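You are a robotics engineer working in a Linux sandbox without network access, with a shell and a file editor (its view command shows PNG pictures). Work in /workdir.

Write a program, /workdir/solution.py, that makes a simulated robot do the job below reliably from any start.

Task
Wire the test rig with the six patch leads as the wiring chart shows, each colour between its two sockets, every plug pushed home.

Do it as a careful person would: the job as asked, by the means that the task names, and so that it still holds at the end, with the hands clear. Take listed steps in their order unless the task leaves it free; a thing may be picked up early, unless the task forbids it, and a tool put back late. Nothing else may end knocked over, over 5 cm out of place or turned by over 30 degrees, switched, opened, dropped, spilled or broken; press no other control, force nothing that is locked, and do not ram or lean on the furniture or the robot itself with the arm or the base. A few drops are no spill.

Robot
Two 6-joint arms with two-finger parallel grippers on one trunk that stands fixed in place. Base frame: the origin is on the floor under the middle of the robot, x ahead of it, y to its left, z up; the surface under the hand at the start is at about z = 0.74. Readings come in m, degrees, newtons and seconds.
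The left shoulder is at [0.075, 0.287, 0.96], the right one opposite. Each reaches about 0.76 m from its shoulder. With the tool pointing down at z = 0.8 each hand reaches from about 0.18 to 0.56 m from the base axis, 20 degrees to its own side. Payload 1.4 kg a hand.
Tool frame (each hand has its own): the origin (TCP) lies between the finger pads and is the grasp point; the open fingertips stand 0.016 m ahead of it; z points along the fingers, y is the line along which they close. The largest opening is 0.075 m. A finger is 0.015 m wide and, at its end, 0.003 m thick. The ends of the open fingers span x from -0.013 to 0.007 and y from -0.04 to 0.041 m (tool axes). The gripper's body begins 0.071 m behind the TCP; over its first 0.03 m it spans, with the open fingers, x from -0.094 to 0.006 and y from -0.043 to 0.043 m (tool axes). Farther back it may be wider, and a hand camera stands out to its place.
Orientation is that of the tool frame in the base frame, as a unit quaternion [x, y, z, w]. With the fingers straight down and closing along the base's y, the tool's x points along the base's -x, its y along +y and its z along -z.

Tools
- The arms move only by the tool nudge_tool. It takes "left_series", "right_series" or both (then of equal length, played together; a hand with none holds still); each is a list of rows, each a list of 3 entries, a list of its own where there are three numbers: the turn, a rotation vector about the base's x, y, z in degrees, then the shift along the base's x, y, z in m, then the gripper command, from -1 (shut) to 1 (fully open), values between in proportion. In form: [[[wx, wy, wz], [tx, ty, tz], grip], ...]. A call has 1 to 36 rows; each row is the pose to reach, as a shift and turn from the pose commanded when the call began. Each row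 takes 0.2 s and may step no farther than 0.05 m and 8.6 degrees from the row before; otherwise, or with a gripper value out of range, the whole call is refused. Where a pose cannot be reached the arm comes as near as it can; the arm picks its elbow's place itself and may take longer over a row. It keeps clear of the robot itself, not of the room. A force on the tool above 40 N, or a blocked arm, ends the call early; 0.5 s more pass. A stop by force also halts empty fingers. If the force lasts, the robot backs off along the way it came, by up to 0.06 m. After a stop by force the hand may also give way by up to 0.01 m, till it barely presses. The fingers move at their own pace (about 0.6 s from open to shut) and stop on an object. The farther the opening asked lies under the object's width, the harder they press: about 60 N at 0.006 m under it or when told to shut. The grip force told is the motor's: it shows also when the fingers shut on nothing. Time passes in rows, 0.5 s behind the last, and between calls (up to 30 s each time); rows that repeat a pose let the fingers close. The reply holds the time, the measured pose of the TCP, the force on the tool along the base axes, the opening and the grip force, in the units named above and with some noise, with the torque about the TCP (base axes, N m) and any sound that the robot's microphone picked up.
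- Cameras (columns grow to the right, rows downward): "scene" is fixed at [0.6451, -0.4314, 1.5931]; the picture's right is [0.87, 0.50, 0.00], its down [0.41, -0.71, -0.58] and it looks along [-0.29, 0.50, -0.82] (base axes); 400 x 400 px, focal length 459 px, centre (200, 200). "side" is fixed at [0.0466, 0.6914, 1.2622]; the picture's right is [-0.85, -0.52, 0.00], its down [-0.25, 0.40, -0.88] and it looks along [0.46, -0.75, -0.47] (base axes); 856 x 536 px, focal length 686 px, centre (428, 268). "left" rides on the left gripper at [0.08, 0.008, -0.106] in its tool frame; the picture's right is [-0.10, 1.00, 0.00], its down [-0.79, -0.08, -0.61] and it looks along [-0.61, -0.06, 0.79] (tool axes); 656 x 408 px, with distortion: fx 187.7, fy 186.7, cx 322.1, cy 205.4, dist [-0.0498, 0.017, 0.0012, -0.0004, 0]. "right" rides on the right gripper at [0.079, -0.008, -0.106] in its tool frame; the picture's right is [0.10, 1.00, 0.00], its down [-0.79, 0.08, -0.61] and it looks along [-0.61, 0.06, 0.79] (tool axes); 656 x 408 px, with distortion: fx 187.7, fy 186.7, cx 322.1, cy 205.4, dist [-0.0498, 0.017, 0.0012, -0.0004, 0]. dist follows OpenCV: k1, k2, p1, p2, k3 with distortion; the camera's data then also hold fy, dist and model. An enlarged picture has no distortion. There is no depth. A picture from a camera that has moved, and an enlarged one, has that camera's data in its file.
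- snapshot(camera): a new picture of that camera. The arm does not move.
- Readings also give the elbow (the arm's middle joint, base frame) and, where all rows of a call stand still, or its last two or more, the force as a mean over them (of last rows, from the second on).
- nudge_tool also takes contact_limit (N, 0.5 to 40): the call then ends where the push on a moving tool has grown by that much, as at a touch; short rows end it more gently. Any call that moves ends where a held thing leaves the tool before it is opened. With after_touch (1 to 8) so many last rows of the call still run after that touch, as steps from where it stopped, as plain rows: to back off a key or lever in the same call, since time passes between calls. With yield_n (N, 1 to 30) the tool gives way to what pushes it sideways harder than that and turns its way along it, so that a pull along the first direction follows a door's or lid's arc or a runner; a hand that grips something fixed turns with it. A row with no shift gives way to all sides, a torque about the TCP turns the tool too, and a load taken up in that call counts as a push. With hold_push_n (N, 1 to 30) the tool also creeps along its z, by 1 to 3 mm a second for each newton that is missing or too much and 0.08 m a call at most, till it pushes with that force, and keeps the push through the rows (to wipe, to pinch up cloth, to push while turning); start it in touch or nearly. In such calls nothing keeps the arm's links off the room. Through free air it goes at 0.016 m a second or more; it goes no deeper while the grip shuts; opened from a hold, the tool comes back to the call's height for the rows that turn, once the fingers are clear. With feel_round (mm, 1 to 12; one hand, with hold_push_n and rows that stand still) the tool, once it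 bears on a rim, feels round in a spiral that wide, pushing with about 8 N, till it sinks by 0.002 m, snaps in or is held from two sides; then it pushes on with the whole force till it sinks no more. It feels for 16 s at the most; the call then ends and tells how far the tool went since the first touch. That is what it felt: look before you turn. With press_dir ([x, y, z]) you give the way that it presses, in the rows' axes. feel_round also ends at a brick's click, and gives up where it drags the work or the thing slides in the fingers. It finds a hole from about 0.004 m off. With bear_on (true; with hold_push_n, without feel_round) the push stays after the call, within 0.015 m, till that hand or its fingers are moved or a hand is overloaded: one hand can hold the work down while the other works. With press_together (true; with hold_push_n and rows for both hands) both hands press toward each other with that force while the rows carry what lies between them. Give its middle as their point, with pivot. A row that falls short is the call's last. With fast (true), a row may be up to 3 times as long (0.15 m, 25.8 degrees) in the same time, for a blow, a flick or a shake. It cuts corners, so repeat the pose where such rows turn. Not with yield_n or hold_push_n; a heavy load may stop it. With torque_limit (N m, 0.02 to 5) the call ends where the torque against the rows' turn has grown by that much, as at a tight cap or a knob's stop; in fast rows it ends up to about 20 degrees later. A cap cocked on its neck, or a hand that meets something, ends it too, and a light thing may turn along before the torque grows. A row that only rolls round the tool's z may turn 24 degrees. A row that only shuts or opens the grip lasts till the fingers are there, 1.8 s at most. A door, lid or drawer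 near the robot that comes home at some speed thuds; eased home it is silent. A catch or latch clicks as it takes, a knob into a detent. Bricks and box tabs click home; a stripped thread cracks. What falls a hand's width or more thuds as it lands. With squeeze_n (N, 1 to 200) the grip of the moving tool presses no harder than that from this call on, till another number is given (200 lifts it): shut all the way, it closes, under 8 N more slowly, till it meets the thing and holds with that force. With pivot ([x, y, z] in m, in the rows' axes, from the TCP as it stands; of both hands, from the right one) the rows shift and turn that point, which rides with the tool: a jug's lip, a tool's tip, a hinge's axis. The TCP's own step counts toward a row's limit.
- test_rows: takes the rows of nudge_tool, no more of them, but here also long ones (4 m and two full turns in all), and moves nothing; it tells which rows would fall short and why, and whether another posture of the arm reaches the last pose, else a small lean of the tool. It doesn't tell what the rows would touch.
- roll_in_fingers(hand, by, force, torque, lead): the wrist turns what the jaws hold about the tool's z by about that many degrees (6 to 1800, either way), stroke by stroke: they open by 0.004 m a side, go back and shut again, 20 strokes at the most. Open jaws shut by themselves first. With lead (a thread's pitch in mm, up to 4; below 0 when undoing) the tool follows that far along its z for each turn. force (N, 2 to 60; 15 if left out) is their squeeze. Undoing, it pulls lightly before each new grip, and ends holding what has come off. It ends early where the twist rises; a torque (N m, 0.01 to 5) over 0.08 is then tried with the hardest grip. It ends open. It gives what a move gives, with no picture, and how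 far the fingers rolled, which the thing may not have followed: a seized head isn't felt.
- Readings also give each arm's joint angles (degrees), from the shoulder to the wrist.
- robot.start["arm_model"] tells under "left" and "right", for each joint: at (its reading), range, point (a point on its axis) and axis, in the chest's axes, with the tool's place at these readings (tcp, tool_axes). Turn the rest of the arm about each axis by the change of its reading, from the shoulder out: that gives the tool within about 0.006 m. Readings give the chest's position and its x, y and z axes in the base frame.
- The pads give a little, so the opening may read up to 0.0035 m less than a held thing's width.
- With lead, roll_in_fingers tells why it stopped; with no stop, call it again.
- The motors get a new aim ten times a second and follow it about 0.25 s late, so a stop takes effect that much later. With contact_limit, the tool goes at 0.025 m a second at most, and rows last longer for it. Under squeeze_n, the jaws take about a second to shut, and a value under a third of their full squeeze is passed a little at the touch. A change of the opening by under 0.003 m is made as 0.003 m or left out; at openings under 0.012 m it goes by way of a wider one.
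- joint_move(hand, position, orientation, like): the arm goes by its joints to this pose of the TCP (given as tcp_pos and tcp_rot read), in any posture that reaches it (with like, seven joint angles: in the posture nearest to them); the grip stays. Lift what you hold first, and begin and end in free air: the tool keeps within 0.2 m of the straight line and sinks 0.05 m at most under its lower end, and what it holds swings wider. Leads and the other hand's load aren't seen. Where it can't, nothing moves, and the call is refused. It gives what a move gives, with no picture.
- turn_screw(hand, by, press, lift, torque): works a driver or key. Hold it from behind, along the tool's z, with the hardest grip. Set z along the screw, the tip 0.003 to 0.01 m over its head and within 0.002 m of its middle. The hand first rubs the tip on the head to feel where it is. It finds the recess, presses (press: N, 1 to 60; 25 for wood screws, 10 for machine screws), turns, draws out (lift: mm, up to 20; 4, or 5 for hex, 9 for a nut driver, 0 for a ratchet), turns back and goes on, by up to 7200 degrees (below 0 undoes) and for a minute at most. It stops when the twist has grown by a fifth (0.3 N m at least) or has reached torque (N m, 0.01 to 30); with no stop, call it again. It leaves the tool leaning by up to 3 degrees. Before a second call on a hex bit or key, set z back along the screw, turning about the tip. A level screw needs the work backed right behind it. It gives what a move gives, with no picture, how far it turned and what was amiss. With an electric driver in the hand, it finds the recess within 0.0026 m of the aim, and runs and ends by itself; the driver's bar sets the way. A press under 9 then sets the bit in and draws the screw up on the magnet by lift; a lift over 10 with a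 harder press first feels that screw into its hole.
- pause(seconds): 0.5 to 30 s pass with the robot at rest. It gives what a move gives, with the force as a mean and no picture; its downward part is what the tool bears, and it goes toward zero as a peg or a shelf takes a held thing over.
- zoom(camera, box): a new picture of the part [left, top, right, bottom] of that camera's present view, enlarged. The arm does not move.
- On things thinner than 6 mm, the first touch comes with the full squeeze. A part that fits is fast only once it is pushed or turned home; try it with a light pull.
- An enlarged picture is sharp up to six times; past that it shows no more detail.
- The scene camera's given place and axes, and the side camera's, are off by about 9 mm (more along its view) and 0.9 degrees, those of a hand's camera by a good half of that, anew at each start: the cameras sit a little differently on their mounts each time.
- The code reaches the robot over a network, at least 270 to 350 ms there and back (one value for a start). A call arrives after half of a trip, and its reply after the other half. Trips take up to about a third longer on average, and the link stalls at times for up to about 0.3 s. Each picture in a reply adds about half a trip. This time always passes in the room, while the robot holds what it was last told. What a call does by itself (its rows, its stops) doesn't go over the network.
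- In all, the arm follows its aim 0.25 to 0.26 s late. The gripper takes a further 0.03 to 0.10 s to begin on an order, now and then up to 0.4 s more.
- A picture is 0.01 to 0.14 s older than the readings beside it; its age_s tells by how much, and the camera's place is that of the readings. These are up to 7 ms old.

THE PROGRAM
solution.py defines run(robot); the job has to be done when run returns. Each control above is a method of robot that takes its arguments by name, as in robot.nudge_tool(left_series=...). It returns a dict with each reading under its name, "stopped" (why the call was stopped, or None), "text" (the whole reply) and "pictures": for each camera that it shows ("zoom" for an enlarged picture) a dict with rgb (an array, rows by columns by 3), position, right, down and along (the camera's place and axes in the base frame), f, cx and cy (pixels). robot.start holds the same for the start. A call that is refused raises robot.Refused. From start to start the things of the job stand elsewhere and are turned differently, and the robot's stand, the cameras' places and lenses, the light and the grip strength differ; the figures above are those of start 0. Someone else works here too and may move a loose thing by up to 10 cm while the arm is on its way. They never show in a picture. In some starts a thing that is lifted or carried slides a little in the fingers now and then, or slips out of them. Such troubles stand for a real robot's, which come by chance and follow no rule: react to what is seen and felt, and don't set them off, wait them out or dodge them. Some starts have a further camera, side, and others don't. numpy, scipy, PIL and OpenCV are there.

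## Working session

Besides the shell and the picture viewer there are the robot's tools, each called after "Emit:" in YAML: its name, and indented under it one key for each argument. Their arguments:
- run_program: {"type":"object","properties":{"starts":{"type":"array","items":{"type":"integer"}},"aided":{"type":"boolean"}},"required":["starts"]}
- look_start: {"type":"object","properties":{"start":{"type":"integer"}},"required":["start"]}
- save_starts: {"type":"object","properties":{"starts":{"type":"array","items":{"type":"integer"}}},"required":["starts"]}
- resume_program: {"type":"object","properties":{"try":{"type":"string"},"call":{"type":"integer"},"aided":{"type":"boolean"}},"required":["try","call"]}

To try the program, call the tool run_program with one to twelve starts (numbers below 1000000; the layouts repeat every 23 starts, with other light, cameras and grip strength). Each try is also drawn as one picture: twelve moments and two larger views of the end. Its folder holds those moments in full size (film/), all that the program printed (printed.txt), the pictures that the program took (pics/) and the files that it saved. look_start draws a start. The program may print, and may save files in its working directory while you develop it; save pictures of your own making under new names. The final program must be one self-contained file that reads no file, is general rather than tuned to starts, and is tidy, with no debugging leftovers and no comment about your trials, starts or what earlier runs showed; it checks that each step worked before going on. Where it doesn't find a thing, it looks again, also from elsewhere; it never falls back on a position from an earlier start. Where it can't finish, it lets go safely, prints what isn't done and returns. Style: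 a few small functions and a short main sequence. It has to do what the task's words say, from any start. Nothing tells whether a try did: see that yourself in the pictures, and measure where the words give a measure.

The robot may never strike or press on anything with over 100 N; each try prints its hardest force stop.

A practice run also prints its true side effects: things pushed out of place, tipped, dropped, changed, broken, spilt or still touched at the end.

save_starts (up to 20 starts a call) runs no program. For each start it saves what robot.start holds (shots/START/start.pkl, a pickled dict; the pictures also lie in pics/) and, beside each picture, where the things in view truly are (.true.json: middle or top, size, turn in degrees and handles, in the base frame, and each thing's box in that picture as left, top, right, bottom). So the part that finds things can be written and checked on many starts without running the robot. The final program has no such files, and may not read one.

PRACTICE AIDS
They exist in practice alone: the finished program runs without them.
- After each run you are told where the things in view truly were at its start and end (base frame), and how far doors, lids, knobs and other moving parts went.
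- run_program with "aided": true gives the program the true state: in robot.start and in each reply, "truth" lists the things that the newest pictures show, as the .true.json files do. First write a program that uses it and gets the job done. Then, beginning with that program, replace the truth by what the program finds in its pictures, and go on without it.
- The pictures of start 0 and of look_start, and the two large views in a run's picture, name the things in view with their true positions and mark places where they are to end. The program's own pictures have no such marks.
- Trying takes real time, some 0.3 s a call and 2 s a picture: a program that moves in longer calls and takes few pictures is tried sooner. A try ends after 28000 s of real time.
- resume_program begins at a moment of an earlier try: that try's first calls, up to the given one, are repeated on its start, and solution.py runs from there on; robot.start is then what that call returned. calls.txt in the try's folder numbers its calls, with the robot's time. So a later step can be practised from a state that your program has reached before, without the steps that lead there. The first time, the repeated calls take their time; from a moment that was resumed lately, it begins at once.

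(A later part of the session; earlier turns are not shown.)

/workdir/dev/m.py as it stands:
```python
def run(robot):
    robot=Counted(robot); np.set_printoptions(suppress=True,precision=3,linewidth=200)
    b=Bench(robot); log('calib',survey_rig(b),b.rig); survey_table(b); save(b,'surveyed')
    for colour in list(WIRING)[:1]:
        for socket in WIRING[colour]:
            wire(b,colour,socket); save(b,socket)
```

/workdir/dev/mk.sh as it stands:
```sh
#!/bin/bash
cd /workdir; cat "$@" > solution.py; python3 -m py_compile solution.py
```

View /workdir/v/a.png

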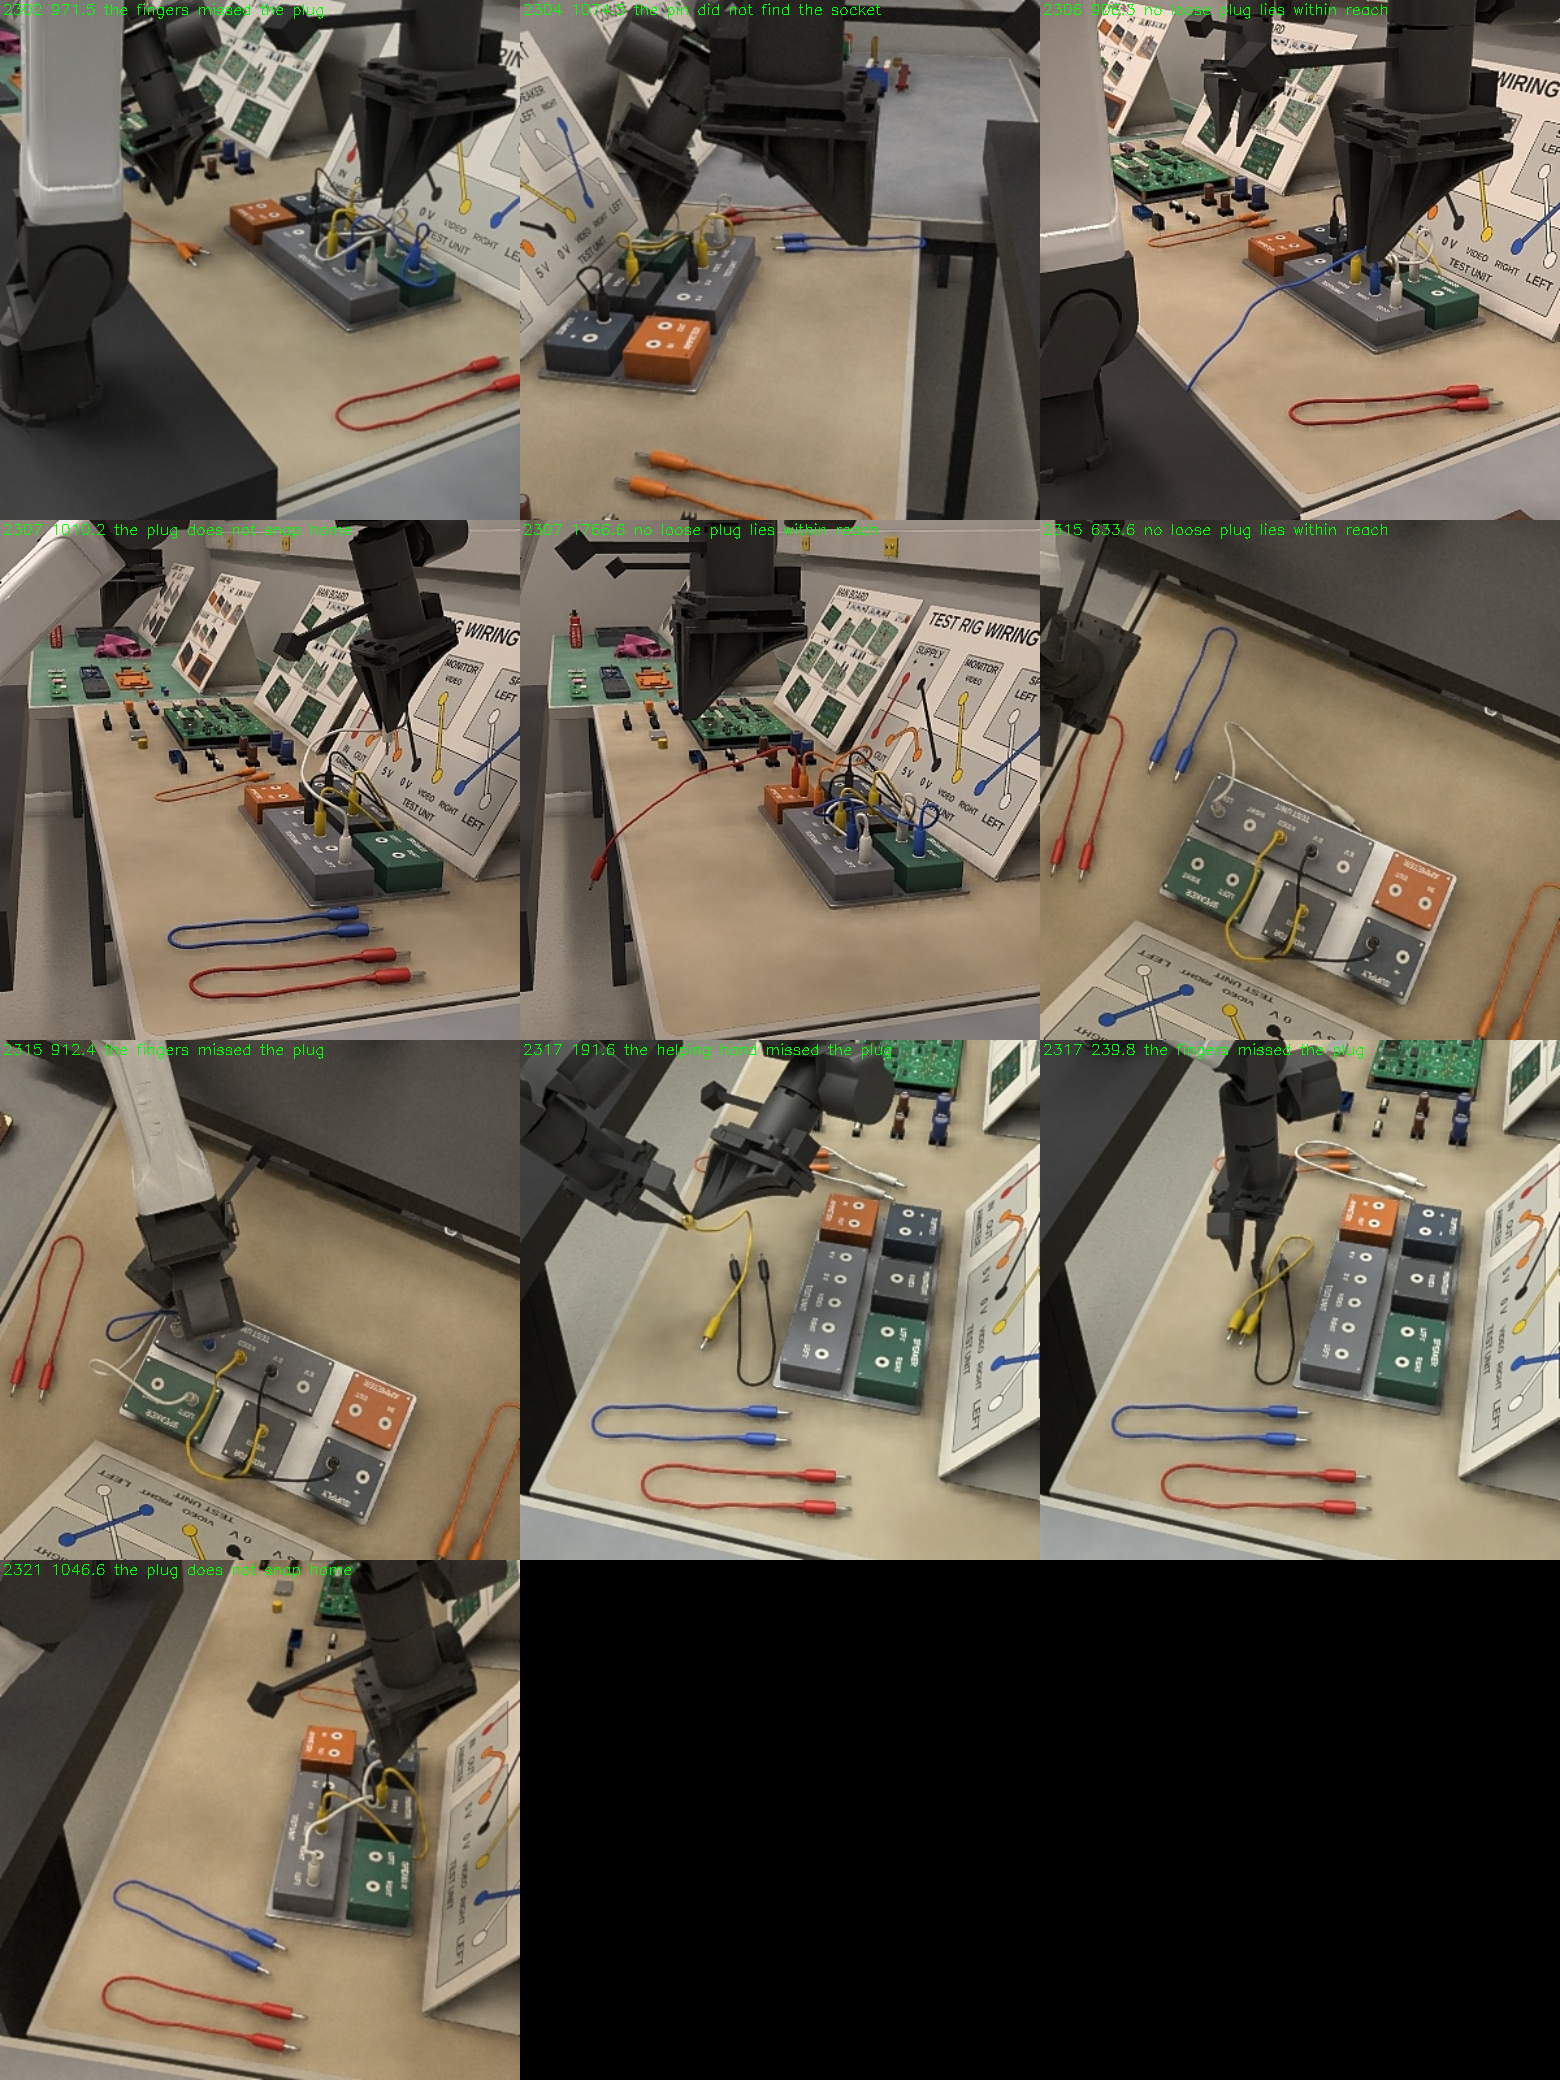

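```bash
cd /workdir; wc -l dev/p*.py; cat dev/r.sh; cat dev/p1.py
```

```text
  587 dev/p1.py
  154 dev/p2.py
  515 dev/p3.py
  171 dev/p4.py
 1427 total
#!/bin/bash
# r.sh - : whole job with logs;  r.sh RUN/state_N.pkl 'python statements' : resume from a state (b = bench)
cd /workdir; S=$1; shift
cat > /tmp/m.py <<EOT


whole = run
def run(robot):
    import traceback
    robot=Counted(robot); np.set_printoptions(suppress=True,precision=3,linewidth=200,legacy='1.25')
    try:
        if '$S'=='-': whole(robot)
        else:
            b=load(robot,'/workdir/runs/$S'); b.sounds=set(); b.__dict__.setdefault('tried',[])
            exec("""$*""",dict(globals(),b=b))
        r=robot.snapshot(camera='scene'); log('END',r.get('time'))
    except Exception as e:
        log(traceback.format_exc()); print('CRASH',repr(e)[:100])
    pickle.dump(PLAYS,open('plays.pkl','wb'))
EOT
dev/mk.sh dev/p1.py dev/p2.py dev/p3.py dev/p4.py dev/dbg.py /tmp/m.py
import functools
import itertools
import re

import cv2
import numpy as np
from scipy.optimize import least_squares
from scipy.spatial.transform import Rotation

X, Y, Z = np.eye(3)
SIDE = {"left": 1, "right": -1}
OTHER = {"left": "right", "right": "left"}

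# The arms: link lengths, the TCP as seen from the wrist, joint ranges and the joints' dead bands.
UPPER_ARM, FOREARM, WRIST, ELBOW_BEND = 0.264, 0.2523, 0.074, 13.77
LINKS = (0 * X, 0.02 * X, UPPER_ARM * Z, FOREARM * Z, WRIST * Z, 0 * X)
HINGES = (Z, Y, Y, Y, -X, Z)
TOOL = np.array([0.044, 0.0, 0.1663])
JOINT_MIN = np.array([-148, -88, 35, -88, -88, -118])
JOINT_MAX = np.array([148, 118, 168, 88, 88, 118])
DEAD_BAND = np.array([0.25, 0.68, 0.48, 0.45, 0.4, 0.35])
BACKLASH = np.array([0.15, 0.05, 0.01, 0.03, 0.05, 0.045])
GEAR_GIVE = np.array([0.0, 0.045, 0.04, 0.53, 0.87, 0.0])
MOTOR_GIVE = np.degrees(1 / np.array([80, 80, 80, 10, 10, 10]))

# The points of a hand and its wrist that can meet the trunk, and at two heights the x at which they do.
OUTER_POINTS = np.array([(0.09, 0.0, -0.115), (-0.08, 0.0, -0.085), (-0.04, 0.036, -0.085), (-0.04, -0.036, -0.085),
                         -TOOL, -TOOL - WRIST * Z, 0 * Z])
TRUNK_FRONT = ((0.87, 0.92), (0.175, 0.14))

# A hand: its openings; a finger's slanted edge (x) and thickness at places along the tool's z; and points
# on the fingers, the gripper's body and the camera.
FULL_OPENING, OPEN, SHUT = 0.075, 0.022, 0.0
FINGER = np.array([(0.0165, -0.003, 0.003), (0.0, -0.02, 0.006), (-0.02, -0.044, 0.015), (-0.055, -0.094, 0.034)])
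HAND_POINTS = np.array([(x, side * (OPEN / 2 + thick), z) for z, back, thick in [*FINGER, *(FINGER[1:] + FINGER[:-1]) / 2]
                        for x in (0.006, back / 2, back) for side in (1, -1)]
                       + [(x, y, z) for x, z in ((-0.094, -0.1), (0.06, -0.09), (0.11, -0.1)) for y in (-0.03, 0.03)])

# What is unknown of an arm, with its usual size: joint zeros (degrees), the shift (mm) and turn
# (degrees) of the camera on its mount, and the shift and tilt of the arm's base.
ERROR_SPREAD = np.array([1.5, 0.6, 0.6, 1.5, 2.0, 1.5] + [4.0] * 3 + [0.35] * 3 + [0.7, 2.0, 0.7] + [0.4, 1.0, 0.01])

# The rig: its sockets in the plane of the box tops, x away from the robot and y to the left.
SOCKETS = {
    "supply +": (0.064, 0.178), "supply -": (0.064, 0.142), "monitor video": (0.064, 0.056),
    "speaker left": (0.064, -0.030), "speaker right": (0.064, -0.074),
    "ammeter in": (0.0, 0.178), "ammeter out": (0.0, 0.142), "5 V": (0.0, 0.078), "0 V": (0.0, 0.039),
    "video": (0.0, 0.0), "right": (0.0, -0.039), "left": (0.0, -0.078),
}
SOCKET_POINTS = np.array([(x, y, 0.0) for x, y in SOCKETS.values()])
RIG_MIDDLE = np.array([0.032, 0.05, 0.0])
RIG_HEIGHT, RIG_HALF, STANDING_PLUG = 0.036, np.array([0.075, 0.15, 0.0]), 0.046
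CHART_FOOT, CHART_SLOPE = 0.14, 0.5
TABLE_GUESS = 0.74
GREY_PATCH = np.array([[(x, y, 0.0) for y in (-0.058, -0.02, 0.02, 0.058)] for x in (-0.006, 0.0, 0.006, 0.012)])
GREY_PATCH_COLOUR = np.array([0.53, 0.54, 0.58])


# ---------------------------------------------------------------- geometry

def dot(a, b):
    return np.sum(a * b, axis=-1)


def distance(a, b):
    return np.linalg.norm(a - b, axis=-1)


def unit(v):
    return np.asarray(v, float) / np.linalg.norm(v, axis=-1, keepdims=True)


def heading(degrees):
    return np.multiply.outer(np.cos(np.radians(degrees)), X) + np.multiply.outer(np.sin(np.radians(degrees)), Y)


def turn(degrees):
    return Rotation.from_rotvec(degrees, degrees=True).as_matrix()


def turn_between(start, end):
    return Rotation.from_matrix(end @ start.T).as_rotvec(degrees=True)


def axes(x, z):
    return np.stack([x, np.cross(z, x), z], axis=-1)


def leaning(yaw, lean):
    """Tool axes with the camera's side toward yaw, the fingers tipped from straight down toward it by lean."""
    c, s = np.cos(np.radians(lean))[..., None], np.sin(np.radians(lean))[..., None]
    return axes(c * heading(yaw) + s * Z, s * heading(yaw) - c * Z)


def arm_base(hand):
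    return np.array([0.06, 0.3 * SIDE[hand], 0.96])


def inverse_kinematics(hand, place, rot):
    wrist, along, across = place - rot @ TOOL - arm_base(hand), rot[..., 2], rot[..., 0]
    swing = np.arctan2(wrist[..., 1], wrist[..., 0])
    out, side = heading(np.degrees(swing)), heading(np.degrees(swing) + 90)
    pitch = np.arctan2(dot(along, out), -along[..., 2]) - np.pi / 2
    u, v = dot(wrist, out) - 0.02 - WRIST * np.cos(pitch), wrist[..., 2] - WRIST * np.sin(pitch)
    bend = np.arccos(np.clip((u * u + v * v - UPPER_ARM ** 2 - FOREARM ** 2) / (2 * UPPER_ARM * FOREARM), -1, 1))
    rise = np.arctan2(v, u) + np.arctan2(FOREARM * np.sin(bend), UPPER_ARM + FOREARM * np.cos(bend))
    unrolled = np.sin(pitch)[..., None] * out - np.cos(pitch)[..., None] * Z
    roll = np.arctan2(dot(np.cross(unrolled, across), along), dot(unrolled, across))
    angles = [swing, np.pi / 2 - rise, bend, rise - bend - pitch, np.arcsin(dot(along, side).clip(-1, 1)), roll]
    return np.degrees(np.stack(angles, -1)) + [0, 0, ELBOW_BEND, -ELBOW_BEND, 0, 0]


def chain(hand, joints):
    """The tool's place and axes, and each joint's place and axis, for one or many sets of joint angles."""
    angles = joints - np.array([0, 0, ELBOW_BEND, -ELBOW_BEND, 0, 0])
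    place, rot, points, hinges = arm_base(hand) + 0 * angles[..., :3], np.eye(3), [], []
    for j, (link, hinge) in enumerate(zip(LINKS, HINGES)):
        place = place + rot @ link
        rot = rot @ turn(angles[..., j, None] * hinge)
        points.append(place)
        hinges.append(rot @ hinge)
    return place + rot @ TOOL, rot, np.stack(points, -2), np.stack(hinges, -2)


def forward_kinematics(hand, joints):
    return chain(hand, joints)[:2]


def levers(hand, joints, point, force):
    """The torque about each joint of a force at a point."""
    points, hinges = chain(hand, joints)[2:]
    return dot(np.cross(point[..., None, :] - points, force), hinges)


def sag(hand, joints):
    """How far each joint gives under the arm's own weight, beyond what it reads."""
    place, rot, points, hinges = chain(hand, joints)
    masses = ((1.3, points[..., 1:3, :].mean(axis=-2), 1), (1.0, points[..., 2:4, :].mean(axis=-2), 2),
              (0.45, points[..., 3, :], 2), (0.4, points[..., 4, :], 3), (0.9, place + rot @ [-0.04, 0.0, -0.09], 5))
    return GEAR_GIVE * sum(dot(np.cross(middle[..., None, :] - points, -9.8 * mass * Z), hinges) * (np.arange(6) <= last)
                           for mass, middle, last in masses)


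def choices(*ranges):
    """All combinations of the ranges' values, as one array for each range."""
    return [each.ravel() for each in np.meshgrid(*ranges)]


def carried(points, place, rot):
    """Points given in the tool's axes, in the base frame, for one or many poses of the tool."""
    return place[..., None, :] + points @ np.swapaxes(rot, -1, -2)


class View:
    """A picture with the place and axes of the camera that took it."""

    def __init__(self, picture, place=None, rot=None):
        self.picture, self.rgb, self.focal, self.fingers = picture, picture["rgb"], picture["f"], []
        self.centre = np.array([picture["cx"], picture["cy"]]) - 0.5
        self.place = np.asarray(picture["position"]) if place is None else place
        self.rot = np.column_stack([picture["right"], picture["down"], picture["along"]]) if rot is None else rot

    def pixels(self, points):
        local = (points - self.place) @ self.rot
        return self.centre + self.focal * local[..., :2] / np.maximum(local[..., 2:], 1e-3)

    def relative(self, place, rot):
        """This view in the axes of a tool at this pose."""
        view = View(self.picture, (self.place - place) @ rot, rot.T @ self.rot)
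        view.fingers = self.fingers
        return view

    def at_level(self, points, level):
        """Where the lines of sight through the points reach this height."""
        rays = points - self.place
        return self.place + rays * (level - self.place[2]) / rays[..., 2:]

    def sample(self, image, points, beyond=np.nan):
        at = self.pixels(points).astype(np.float32)
        return cv2.remap(image, at[..., 0], at[..., 1], cv2.INTER_LINEAR, borderValue=(beyond,) * 3)


def grid(middle, half_x, half_y, step):
    xs, ys = (np.arange(-round(h / step), round(h / step) + 1) * step for h in (half_x, half_y))
    return middle + xs[:, None, None] * X + ys[None, :, None] * Y


# ---------------------------------------------------------------- finding the rig

def ring_match(view, points, step):
    """How much the picture looks like a socket's white ring at each point of a level grid."""
    radius = np.linalg.norm(grid(np.zeros(3), 0.009, 0.009, step), axis=2)
    ring = cv2.GaussianBlur(((radius > 0.0032) & (radius < 0.007)).astype(np.float32), (0, 0), 0.7)
    grey = view.sample(view.rgb, points, 0).min(axis=2).astype(np.float32)
    return np.pad(cv2.matchTemplate(grey, ring, cv2.TM_CCOEFF_NORMED), len(ring) // 2)


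def match_pattern(found):
    """Pairs (socket, found ring) of the largest set of rings that lies like the rig's sockets."""
    rings, sockets, best = found @ [1, 1j, 0], SOCKET_POINTS @ [1, 1j, 0], []
    for i, j in itertools.combinations(range(len(sockets)), 2):
        if abs(sockets[j] - sockets[i]) < 0.1:
            continue
        scale = (rings[None] - rings[:, None]) / (sockets[j] - sockets[i])
        for a, b in np.argwhere(abs(scale - 1) < 0.45):
            gaps = abs((rings[a] + scale[a, b] * (sockets - sockets[i]))[:, None] - rings)
            pairs = [(k, gap.argmin()) for k, gap in enumerate(gaps) if gap.min() < 0.007]
            best = max(best, pairs, key=len)
    return best


def resect(view, points, pixels):
    """The view moved to where it shows the points at these pixels."""
    def moved(change):
        return View(view.picture, view.place + change[:3], turn(change[3:] * 100) @ view.rot)
    return moved(least_squares(lambda change: (moved(change).pixels(points) - pixels).ravel(), np.zeros(6),
                               loss="soft_l1", f_scale=0.1).x)


def ring_middle(view, near):
    """The exact middle of the socket's ring near this point, and how well it matches."""
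    step = 0.00025
    points = grid(near, 0.015, 0.015, step)
    match = ring_match(view, points, step)
    i, j = np.clip(np.unravel_index(match.argmax(), match.shape), 1, len(match) - 2)
    shift = [0.5 * (a - c) / min(a + c - 2 * b, -1e-6) for a, b, c in (match[i - 1:i + 2, j], match[i, j - 1:j + 2])]
    return points[i, j] + step * np.r_[shift, 0], match[i, j]


def view_in_rig(view, near):
    """The view with its place and axes in the rig's own frame, or None if too few sockets show."""
    points = grid(near, 0.2, 0.32, 0.001)
    match = ring_match(view, points, 0.001)
    found = points[(match == cv2.dilate(match, np.ones((11, 11)))) & (match > 0.6)]
    pairs = match_pattern(found)
    if len(pairs) < 8:
        return None
    sockets, rings = SOCKET_POINTS[[k for k, _ in pairs]], found[[k for _, k in pairs]]
    inside = View(view.picture, view.place - rings.mean(axis=0) + sockets.mean(axis=0), view.rot)
    inside = resect(inside, sockets, view.pixels(rings))
    middles, matches = map(np.array, zip(*(ring_middle(inside, socket) for socket in sockets)))
    clear = matches > 0.87
    if clear.sum() < 6 or np.ptp(sockets[clear, 0]) == 0:
        return None
    return resect(inside, sockets[clear], inside.pixels(middles[clear]))


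# ---------------------------------------------------------------- the robot

class Arm:
    """One arm: what was last commanded and read, and the errors between its readings and its true pose."""

    def __init__(self, name, start):
        self.name, self.lens = name, start["pictures"][name]
        self.reading, self.slack, self.errors = None, np.zeros(6), np.zeros(len(ERROR_SPREAD))
        self.casts, self.plug = [], None
        self.read(start)
        self.command, self.opening = self.reading, SHUT
        place, rot = forward_kinematics(name, self.reading)
        camera = View(self.lens)
        self.mount = rot.T @ (camera.place - place), rot.T @ camera.rot

    def read(self, reply):
        rot = Rotation.from_quat(reply[self.name + "_tcp_rot"]).as_matrix()
        reading = inverse_kinematics(self.name, np.array(reply[self.name + "_tcp_pos"]), rot)
        if self.reading is not None:
            self.slack = np.clip(self.slack + (reading - self.reading) / BACKLASH.clip(0.1), -1, 1)
        self.reading, self.width = reading, reply[self.name + "_grip_width"]

    def loaded(self, reading):
        return reading + sag(self.name, reading) - BACKLASH * self.slack

    def tool(self, joints, errors):
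        place, rot = forward_kinematics(self.name, joints + errors[:6])
        base, tilt = arm_base(self.name), turn(errors[15:])
        return base + errors[12:15] / 1000 + (place - base) @ tilt.T, tilt @ rot

    def camera(self, joints, errors):
        place, rot = self.tool(joints, errors)
        return place + rot @ (self.mount[0] + errors[6:9] / 1000), rot @ turn(errors[9:12]) @ self.mount[1]

    def pose(self):
        return self.tool(self.loaded(self.reading), self.errors)

    def pose_at(self, readings):
        return self.tool(readings + sag(self.name, readings), self.errors)

    def joints_for(self, place, rot):
        """The readings at which the tool truly has this pose."""
        base, tilt = arm_base(self.name), turn(self.errors[15:])
        joints = inverse_kinematics(self.name, base + (place - base - self.errors[12:15] / 1000) @ tilt, tilt.T @ rot)
        return joints - self.errors[:6] - sag(self.name, joints - self.errors[:6])

    def margin(self, place, rot):
        """How many degrees the joints are from their ends, or the hand from the trunk, at this pose."""
        joints = inverse_kinematics(self.name, place, rot) - self.errors[:6]
        points = carried(OUTER_POINTS, place, rot)
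        from_trunk = (points[..., 0] - np.interp(points[..., 2], *TRUNK_FRONT)).min(axis=-1)
        return np.minimum(np.minimum(joints - JOINT_MIN, JOINT_MAX - joints).min(axis=-1), 400 * from_trunk)
< truncated lines 327-329 >
...oints allow."""
        parts = 1 - np.linspace(1, 0, count + 1)[1:, None] ** 1.35
        start, bulge = self.pose()[0], np.minimum(1, 4 * np.minimum(parts, 1 - parts))
        rots = self.pose_at(self.reading + parts * (self.joints_for(place, rot) - self.reading))[1]
        return start + parts * (place - start) + bulge * detour, rots

    def commands(self, places, rots):
        """Joint commands for these poses that lead the joints by as much as their friction holds them back."""
        band, way = DEAD_BAND + BACKLASH, self.joints_for(places, rots)
        at = self.reading - BACKLASH * self.slack
        lead = np.clip(self.command - at, -1.5 * band, 1.5 * band)
        strain, limits, path = self.command - at - lead, (np.minimum(lead, -band), np.maximum(lead, band)), []
        for k, joints in enumerate(way):
            lead, at = np.clip(lead + 5 * (joints - at), *limits), joints
            path.append(joints + lead + strain * max(0, 1 - 2 * (k + 1) / len(way)))
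        return path

    def finger_parts(self):
        """The corners of blocks that make up the fingers."""
        inner = self.width / 2 - 0.0003
        return carried(np.array([[(x, side * y, z) for z, back, thick in FINGER[k:k + 2] for x in (0.006, back)
                                  for y in (inner, inner + thick)] for side in (1, -1) for k in range(3)]), *self.pose())

    def view(self, picture):
        """The picture with the camera's true pose; the camera's given pose serves as a new reading."""
        camera = View(picture)
        rot = camera.rot @ self.mount[1].T
        self.reading = inverse_kinematics(self.name, camera.place - rot @ self.mount[0], rot)
        return View(picture, *self.camera(self.loaded(self.reading), self.errors))

    def holds(self):
        """Whether the fingers are shut on a plug's body."""
        return self.opening == SHUT and 0.008 < self.width < 0.0135

    def row(self, joints, opening):
        (start, start_rot), (place, rot) = (forward_kinematics(self.name, q) for q in (self.command, joints))
        return [turn_between(start_rot, rot).tolist(), (place - start).tolist(), 2 * opening / FULL_OPENING - 1]

    def allowed(self, path):
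        joints = np.array([self.command] + path)
        places, rots = forward_kinematics(self.name, joints)
        turns = np.degrees(Rotation.from_matrix(rots[1:] @ np.swapaxes(rots[:-1], 1, 2)).magnitude())
        return distance(places[1:], places[:-1]).max() < 0.048 and turns.max() < 8.4 and abs(np.diff(joints, axis=0)).max() < 14


class Bench:
    """The robot at the bench: moves, pictures, and the rig's place."""

    def __init__(self, robot):
        self.robot, self.reply, self.sounds = robot, robot.start, set()
        self.arms = {name: Arm(name, robot.start) for name in SIDE}
        self.sightings, self.rig, self.wired, self.lying = [], None, {}, {}
        self.tried, self.setbacks, self.dice = [], 0, np.random.default_rng(0)

    def variety(self, count=None):
        """Something to add to the costs of choices, so that after a setback they come out differently."""
        return 0.15 * min(self.setbacks, 3) * self.dice.random(count)

    def play(self, paths):
        """Runs the arms through lists of joint commands of equal length; tells whether they got through."""
        count = len(next(iter(paths.values())))
        for first in range(0, count, 36):
            parts = {self.arms[name]: path[first:first + 36] for name, path in paths.items()}
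            series = {arm.name + "_series": [arm.row(q, arm.opening) for q in part] for arm, part in parts.items()}
            before = {arm: (arm.command, arm.reading) for arm in parts}  #D
            done = self.call(self.robot.nudge_tool, **series)
            for arm, part in parts.items(): PLAYS.append((arm.name, *before[arm], np.array(part), arm.reading, self.reply[arm.name + "_force"], self.reply[arm.name + "_ft_torque"], bool(notes(self.reply))))  #D
            for arm, part in parts.items():
                arm.command = part[-1]
            if not done:
                self.rest()
                return False
        return True

    def call(self, tool, **arguments):
        """Uses one of the robot's tools and takes in its readings; tells whether it did all that was asked."""
        try:
            self.reply = tool(**arguments)
        except self.robot.Refused as e:  #D
            log('REFUSED', e); return False  #D
        except self.robot.Refused:
            return False
        self.sounds.update(re.findall(r"\b(?:snap|pop)\b", self.reply["text"]))
        if notes(self.reply) or self.reply["stopped"]: log("NOTE", self.reply["time"], self.reply["stopped"], notes(self.reply))  #D
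        for arm in self.arms.values():
            arm.read(self.reply)
        return not self.reply["stopped"] and "out of reach" not in self.reply["text"]

    def heard(self, sound):
        """Whether this sound came since it was last asked for: a plug snaps home and pops out."""
        came = sound in self.sounds
        self.sounds.discard(sound)
        return came

    def rest(self):
        """Commands both arms to stay where they are, so that their commands are known again."""
        for name, arm in self.arms.items():
            arm.command = arm.reading
            self.call(self.robot.joint_move, hand=name, position=self.reply[name + "_tcp_pos"],
                      orientation=self.reply[name + "_tcp_rot"])

    def follow(self, routes, least=2):
        """Runs the arms along routes, which give a wanted number of poses, in at least so many rows."""
        for count in range(least, 100):
            paths = {name: self.arms[name].commands(*route(count)) for name, route in routes.items()}
            if all(self.arms[name].allowed(path) for name, path in paths.items()):
                return self.play(paths)
        log("NO ROUTE")  #D
        return False

    def move(self, name, pose, step=0.03):
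        """Takes a hand straight to a pose."""
        arm = self.arms[name]
        return self.follow({name: functools.partial(arm.route, *pose)}, int(distance(arm.pose()[0], pose[0]) / step) + 2)

    def shift(self, name, offset, step=0.03):
        place, rot = self.arms[name].pose()
        return self.move(name, (place + offset, rot), step)

    def settle(self, name, pose, within=0.0015):
        """Moves a hand to a pose and corrects it till it is there; tells how far off it stays."""
        for _ in range(3):
            self.move(name, pose, 0.012)
            error = distance(*(carried(0.025 * Z, *each) for each in (pose, self.arms[name].pose())))
            if error < within:
                break
        return error

    def travel(self, **goals):
        """Takes the named hands to their poses by ways that keep clear of the things on the bench."""
        def cost(arm, route):
            poses = route(14)
            return (np.mean(np.maximum(0.07 - self.clearance(*poses), 0) ** 2) * 100
                    + max(3 - arm.margin(*poses).min(), 0) + 0.03 * np.linalg.norm(route.keywords["detour"]))

        return self.follow({name: min((functools.partial(self.arms[name].route, *goal, detour=up * Z - back * X)
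                                       for up in (0, 0.03, 0.06, 0.1) for back in (0, 0.04, 0.08, -0.04)),
                                      key=functools.partial(cost, self.arms[name]))
                            for name, goal in goals.items()})

    def bring(self, name, pose):
        """Takes a hand to a pose, with the other one out of its way."""
        other = OTHER[name]
        if not is_parked(self.arms[other]):
            self.travel(**{other: parked(other)})
        return self.travel(**{name: pose})

    def strain(self, name, places, rots, margin=12, gap=0.03, chart=CHART_FOOT):
        """0 for poses with this margin at the joints and this gap round the hand; 1 or more for those with none."""
        return (np.maximum(1 - self.arms[name].margin(places, rots) / margin, 0) ** 2
                + np.maximum(1 - self.clearance(places, rots, chart) / gap, 0) ** 2)

    def clearance(self, places, rots, chart=CHART_FOOT):
        """How far a hand at these poses stays from the boxes, the standing plugs, the chart and the table."""
        points = self.to_rig(carried(HAND_POINTS, places, rots))
        height = points[..., 2] + RIG_HEIGHT
        beside = np.maximum(abs(points - RIG_MIDDLE) - RIG_HALF, 0) * [1, 1, 0]
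        gaps = [height + 0.02, chart + CHART_SLOPE * height - points[..., 0],
                np.linalg.norm(beside + points.clip(0) * Z, axis=-1)]
        for socket in self.wired:
            gaps.append(distance(points, [*SOCKETS[socket], 0] + points.clip(0, STANDING_PLUG) * Z) - 0.007)
        return np.min(gaps, axis=(0, -1))

    def grip(self, name, opening):
        arm = self.arms[name]
        arm.opening = opening
        self.play({name: [arm.command] * 2})
        return arm.width

    def look(self, name, point, half):
        """An enlarged picture from a hand's camera, reaching this far to each side of the point."""
        arm = self.arms[name]
        whole = View(arm.lens, *arm.camera(arm.loaded(arm.reading), arm.errors))
        size = np.array(whole.rgb.shape[1::-1])
        reach = np.clip(whole.focal * half / max((point - whole.place) @ whole.rot[:, 2], 0.05), 34, size[1] / 2)
        middle = np.clip(whole.pixels(point), reach, size - reach)
        box = np.round([*(middle - reach), *(middle + reach)]).astype(int).tolist()
        picture = self.robot.zoom(camera=name, box=box)["pictures"]["zoom"]
        if arm.casts:
            picture["rgb"] = (picture["rgb"] / np.median(arm.casts, axis=0)).astype(np.float32)
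        view = arm.view(picture)
        view.fingers = [cv2.convexHull(view.pixels(corners).round().astype(np.int32))
                        for each in self.arms.values() for corners in each.finger_parts()
                        if ((corners - view.place) @ view.rot[:, 2]).min() > 0.02]
        return view

    def from_rig(self, points):
        return points @ turn(self.rig[3] * Z).T + self.rig[:3]

    def to_rig(self, points):
        return (points - self.rig[:3]) @ turn(self.rig[3] * Z)

    def socket(self, name):
        return self.from_rig(np.array([*SOCKETS[name], 0.0]))

    def on_table(self, point):
        """The point at the height of a lying plug's axis."""
        return np.array([point[0], point[1], self.rig[2] - RIG_HEIGHT + PLUG_RADIUS])

    def sight_rig(self, name, near, half):
        view = view_in_rig(self.look(name, near, half), near)
        if view is None:
            return False
        arm = self.arms[name]
        joints = arm.loaded(arm.reading)
        self.sightings.append((arm, joints, view.place, view.rot))
        grey = np.median(view.sample(view.rgb, GREY_PATCH, 0), axis=(0, 1)) / GREY_PATCH_COLOUR
        arm.casts.append(grey / grey[1] * (np.median(arm.casts, axis=0) if arm.casts else 1))
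        if self.rig is None:
            place, rot = arm.camera(joints, arm.errors)
            yaw = turn_between(view.rot, rot)[2]
            self.rig = np.r_[place - rot @ view.rot.T @ view.place, yaw]
        self.calibrate()
        return True

    def calibrate(self):
        """Fits the rig's place and both arms' errors to all sightings of the rig."""
        seen = {arm: [np.array(column) for column in zip(*(s[1:] for s in self.sightings if s[0] is arm))]
                for arm in self.arms.values()}

        def misfit(values):
            rig_rot, parts = turn(values[3] * Z), []
            for (arm, columns), errors in zip(seen.items(), values[4:].reshape(2, -1)):
                parts.append(errors / ERROR_SPREAD)
                if columns:
                    joints, seen_place, seen_rot = columns
                    place, rot = arm.camera(joints, errors)
                    gap = place + 0.13 * rot[..., 2] - (seen_place + 0.13 * seen_rot[..., 2]) @ rig_rot.T - values[:3]
                    twist = Rotation.from_matrix(rot @ np.swapaxes(rig_rot @ seen_rot, 1, 2)).as_rotvec(degrees=True)
                    parts += [np.arcsinh(gap.ravel() / 0.0008) * 2, np.arcsinh(twist.ravel() / 0.14) * 2]
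            return np.concatenate(parts + [[(values[2] - TABLE_GUESS - RIG_HEIGHT) / 0.002]])

        fit = least_squares(misfit, np.r_[self.rig, np.zeros(2 * len(ERROR_SPREAD))], method="lm")
        self.rig = fit.x[:4]
        for arm, errors in zip(seen, fit.x[4:].reshape(2, -1)):
            arm.errors = errors
        log('calib', np.sqrt(np.mean(fit.fun ** 2)), self.rig, [len(arm.casts) for arm in seen])  #D


def parked(name):
    return np.array([0.3, 0.32 * SIDE[name], 0.98]), leaning(180, 0)


def is_parked(arm):
    return distance(arm.pose()[0], parked(arm.name)[0]) < 0.03


def looking_at(point, rot, away):
    """The tool's pose that has the point in its camera's view, clear of the fingers."""
    return point - rot @ (np.array([0.08, 0.0, -0.106]) + away * unit([-0.25, 0.0, 0.97])), rot


def find_rig(bench):
    """Looks over the table, with one hand and then the other, till the rig is seen; tells whether it was."""
    for name, (x, y) in itertools.product(SIDE, ((0.48, 0.03), (0.54, 0.03), (0.42, 0.03), (0.48, 0.13), (0.48, -0.07))):
        near = np.array([x, y, TABLE_GUESS + RIG_HEIGHT])
        bench.move(OTHER[name], parked(OTHER[name]), 0.04)
        bench.move(name, looking_at(near, leaning(180 - 20 * SIDE[name], -20), 0.34), 0.04)
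        if bench.sight_rig(name, near, 0.22):
            return True
    return False


def survey_postures(arm, point, count):
    """Joint readings, as unlike each other as can be, at which the hand's camera sees the point."""
    joints, chosen = [], [arm.reading]
    for yaw, lean, tilt, away in itertools.product(range(0, 360, 15), range(-45, 31, 15), (-22, 0, 22), (0.24, 0.31)):
        pose = looking_at(point, leaning(yaw, lean) @ turn(tilt * X), away)
        corners = carried(HAND_POINTS, *pose)
        if arm.margin(*pose) > 9 and corners[:, 2].min() > 0.85 and corners[:, 0].max() < point[0] + 0.1:
            joints.append(arm.joints_for(*pose))
    for _ in range(count if joints else 0):
        gaps = np.linalg.norm((np.array(joints)[:, None] - chosen) * [1.5, 1, 1, 1, 1, 0.6], axis=2)
        chosen.append(joints[gaps.min(axis=1).argmax()])
    return sorted(chosen[1:], key=lambda readings: readings[5] * SIDE[arm.name])


def survey_rig(bench):
    """Looks at the rig from all sides with each hand, to learn the arms' errors."""
    for name, arm in bench.arms.items():
        bench.move(OTHER[name], parked(OTHER[name]), 0.04)
        for count in (8, 12):
            if len(arm.casts) < 6:
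                for readings in survey_postures(arm, bench.from_rig(RIG_MIDDLE), count):
                    bench.move(name, arm.pose_at(readings), 0.04)
                    bench.sight_rig(name, bench.from_rig(RIG_MIDDLE), 0.16)
```

```bash
cd /workdir; cat dev/p2.py
```

```text
# ---------------------------------------------------------------- seeing plugs

# A plug: its pin, and its radius at distances behind the body's front, up to where the cable leaves it.
PIN_LENGTH, PLUG_RADIUS, BODY_LENGTH = 0.016, 0.0059, 0.03
PROFILE = np.array([[0.0, PLUG_RADIUS], [0.027, PLUG_RADIUS], [0.031, 0.0033], [0.037, 0.0022], [0.046, 0.002]])

# Places (mm behind the body's front and beside its axis) that tell a plug's rear from its front, with their weights.
TAIL = np.array([(33, 0, 0.2), (36, 0, 0.2), (40, 0, 0.2), (45, 0, 0.2), (49, 0, 0.2), (36, 5, -0.15), (36, -5, -0.15),
                 (-5, 0, -0.15), (-10, 0, -0.15), (-19, 0, -0.2), (-23, 0, -0.2)]) * [0.001, 0.001, 1]

# The leads' colours: for hue (degrees), saturation and brightness (as a share of the table's), the values at
# which a pixel begins to count, counts fully, still counts fully, and counts no more.
ANY, LIT = (-1000, -999, 999, 1000), (0.17, 0.33, 9, 10)
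COLOURS = {
    "red": ((-30, -20, 8, 16), (0.4, 0.65, 2, 3), LIT),
    "orange": ((12, 18, 34, 40), (0.5, 0.78, 2, 3), LIT),
    "yellow": ((36, 42, 64, 72), (0.4, 0.7, 2, 3), LIT),
    "blue": ((195, 208, 245, 255), (0.35, 0.6, 2, 3), LIT),
    "white": (ANY, (-2, -1, 0.09, 0.2), (0.55, 1.0, 9, 10)),
    "black": (ANY, (-2, -1, 0.5, 0.8), (-2, -1, 0.33, 0.72)),
}
TINT, SHADE = 0.08, 0.55
TABLE_COLOUR = ((25, 0.13, 70), (50, 0.35, 300))


def blurred_hsv(view):
    return cv2.cvtColor(cv2.GaussianBlur(np.float32(view.rgb), (0, 0), 0.8), cv2.COLOR_RGB2HSV)


def unhidden(view, image):
    """The image with unknown values where a finger is in the way."""
    image = np.float32(image)
    for finger in view.fingers:
        cv2.fillConvexPoly(image, finger, np.nan)
    return image


def likeness(view, colour):
    """From 0 to 1, how much each pixel has this lead's colour."""
    hsv = blurred_hsv(view)
    table = np.median(np.r_[hsv[cv2.inRange(hsv, *TABLE_COLOUR) > 0, 2], [150] * 2000])
    channels = (hsv[..., 0] + 60) % 360 - 60, hsv[..., 1], hsv[..., 2] / table
    return unhidden(view, np.min([np.interp(c, ends, (0, 1, 1, 0)) for c, ends in zip(channels, COLOURS[colour])], axis=0))


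def likeness_to(view, points):
    """From 0 to 1, how much each pixel has the tint and shade that the picture shows at these points."""
    logs = np.log(cv2.GaussianBlur(np.float32(view.rgb), (0, 0), 1.2) + 10)
    gaps = logs - np.median(view.sample(logs, points[None], 0)[0], axis=0)
    shade = gaps.mean(axis=2)
    return unhidden(view, np.exp(-(distance(gaps, shade[..., None]) / TINT) ** 2 - (shade / SHADE) ** 2))


def plug_match(coloured, crowded, degrees, step):
    """At each point of a picture from above, how much it looks like a plug's middle with the pin toward this heading."""
    points = grid(np.zeros(3), 0.04, 0.04, step)
    behind, aside = BODY_LENGTH / 2 - points @ heading(degrees), abs(points @ heading(degrees + 90))
    near = (behind > -0.024) & (behind < PROFILE[-1, 0]) & (aside < PLUG_RADIUS + 0.005)
    inside = (behind > 0) & (aside < np.interp(behind, *PROFILE.T) + 0.0003)
    shape = near * (inside - inside[near].mean()) / inside[near].std()
    mean, square, product, crowd = (cv2.filter2D(image, -1, np.float32(kernel / near.sum())) for image, kernel in (
        (coloured, near), (coloured ** 2, near), (coloured, shape), (crowded, near & ~inside)))
    return product / np.sqrt(square - mean * mean + 0.008) - crowd


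def lying_plugs(view, colour, middle, half):
    """What looks like a plug lying on the table round this point, as (match, body's middle, pin's direction), best first."""
    step, angles = 0.0015, np.arange(0, 360, 10)
    points = grid(middle, half, half, step)
    seen = view.sample(likeness(view, colour), points)
    off_table = view.sample(np.float32(cv2.inRange(blurred_hsv(view), *TABLE_COLOUR) == 0), points)
    crowded = np.where(np.isnan(seen), 0.6, 0.25 * off_table)
    matches = np.array([plug_match(np.nan_to_num(seen), crowded, angle, step) for angle in angles])
    best = matches.max(axis=0)
    peaks = np.argwhere((best == cv2.dilate(best, np.ones((13, 13)))) & (best > 0.5))
    return sorted(((best[i, j], points[i, j], heading(angles[matches[:, i, j].argmax()])) for i, j in peaks),
                  key=lambda found: -found[0])


def outline(fronts, ways, eye):
    """Points on the outline of a plug's body as seen from the eye, the last eight on its front, and their normals."""
    toward = unit(eye - fronts)
    aside, facing = unit(np.cross(ways, toward)), dot(ways, toward)[..., None]
    onward, outward = np.cross(toward, aside), -np.sign(facing) * np.cross(aside, ways)
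    pairs = [(fronts - behind * ways + PLUG_RADIUS * side, side)
             for side in (aside, -aside) for behind in np.linspace(0.002, 0.025, 12)]
    pairs += [(fronts + PLUG_RADIUS * (np.cos(angle) * outward + np.sin(angle) * aside),
               unit(np.cos(angle) * onward + abs(facing) * np.sin(angle) * aside))
              for angle in np.radians([-50, -42, -34, -26, 26, 34, 42, 50])]
    return [np.stack(column, axis=-2) for column in zip(*pairs)]


def body_match(view, seen, fronts, ways):
    """For many guesses of a plug's pose, up to 1, how well the colour lies inside the outline and not outside."""
    points, normals = outline(fronts, ways, view.place)
    inside, outside = (view.sample(seen, points + gap * normals) for gap in (-0.0013, 0.0013))
    match = np.nan_to_num(np.where(np.isnan(outside), np.minimum(2 * inside - 1, 0), 1.3 * inside - outside - 0.3))
    tail = view.sample(seen, fronts[:, None] - TAIL[:, :1] * ways[:, None] + TAIL[:, 1:2] * normals[:, :1])
    return 0.5 * match[:, :-8].mean(axis=1) + 0.25 * match[:, -8:].mean(axis=1) + 0.25 * np.nan_to_num(tail) @ TAIL[:, 2]


def edges(view, seen, points, normals, reach):
    """Planes through the camera and the colour's edge near each point, and how sharp each edge is."""
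    offsets = np.arange(-reach - 0.0008, reach + 0.00081, 0.0001)
    rows = view.sample(seen, points[:, None] + offsets[:, None] * normals[:, None])
    drop = np.nan_to_num(np.lib.stride_tricks.sliding_window_view(rows, 17, axis=1) @ np.sign(np.arange(8, -9, -1)) / 8)
    found = points + offsets[8:-8][drop.argmax(axis=1), None] * normals
    rays = unit(found - view.place)
    return normals - rays * dot(normals, rays)[:, None], np.clip(3 * drop.max(axis=1) - 0.6, 0, 1)


def fit_plug(views, seen, fronts, ways, doubt, known):
    """The plug's front and direction that fit the views, how well it matches, and the share of its front's edge found.

    It starts from the best of many guesses, each with its doubt; known(front, way) gives further misfits in mm."""
    def match(fronts, ways):
        return np.mean([body_match(view, image, fronts, ways) for view, image in zip(views, seen)], axis=0)

    best = np.argmax(match(fronts, ways) - doubt)
    front, way = fronts[best], ways[best]
    for reach in (0.0025, 0.0015, 0.001):
        found = [edges(view, image, *outline(front, way, view.place), reach) for view, image in zip(views, seen)]
        planes, sharp = map(np.array, zip(*found))

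        def gaps(values):
            return 1000 * dot(planes, [outline(values[:3], unit(values[3:]), view.place)[0] - view.place for view in views])

        def misfit(values):
            return np.r_[(np.arcsinh(3 * gaps(values)) / 3 * sharp).ravel(), known(values[:3], unit(values[3:])),
                         20 * (values - np.r_[front, 0.03 * way])]

        values = least_squares(misfit, np.r_[front, 0.03 * way], method="lm", max_nfev=100).x
        front, way = values[:3], unit(values[3:])
    overlay(views, seen, front, way, TRUTH['colour'])  #D
    return front, way, match(front[None], way[None])[0], ((abs(gaps(values)) < 0.6) & (sharp > 0.3))[:, -8:].mean()


def sits_flush(view, hole):
    """Whether the view shows a socket's white rim along the near side of a plug's foot, and no gap above that rim."""
    toward = heading(np.degrees(np.arctan2(*(view.place - hole)[1::-1])) + np.arange(-90, 91, 10))
    grey = np.log(cv2.GaussianBlur(np.float32(view.rgb).min(axis=2), (0, 0), 1) + 10)

    def contrast(points, offset):
        return view.sample(grey, points - offset, 0) - view.sample(grey, points + offset, 0)

    middles, heights = grid(hole, 0.008, 0.008, 0.0002).reshape(-1, 1, 3), np.arange(0.0006, 0.0061, 0.0002)
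    rims = contrast(middles + 0.007 * toward, 0.0004 * toward)
    best = np.argmax((np.tanh(8 * rims) + np.tanh(2 * rims)).mean(axis=1))
    feet = contrast(middles[best] + PLUG_RADIUS * toward[3:-3] + heights[:, None, None] * Z, 0.0005 * Z)
    shown, height = np.tanh(8 * rims[best]).mean(), heights[abs(np.median(feet, axis=1)).clip(0.08).argmax()]
    log('  rim', round(float(shown), 2), round(height * 1000, 1)); TRUTH['rim'] = (shown, height * 1000)  #D
    return shown > 0.85 and height < 0.0015
```

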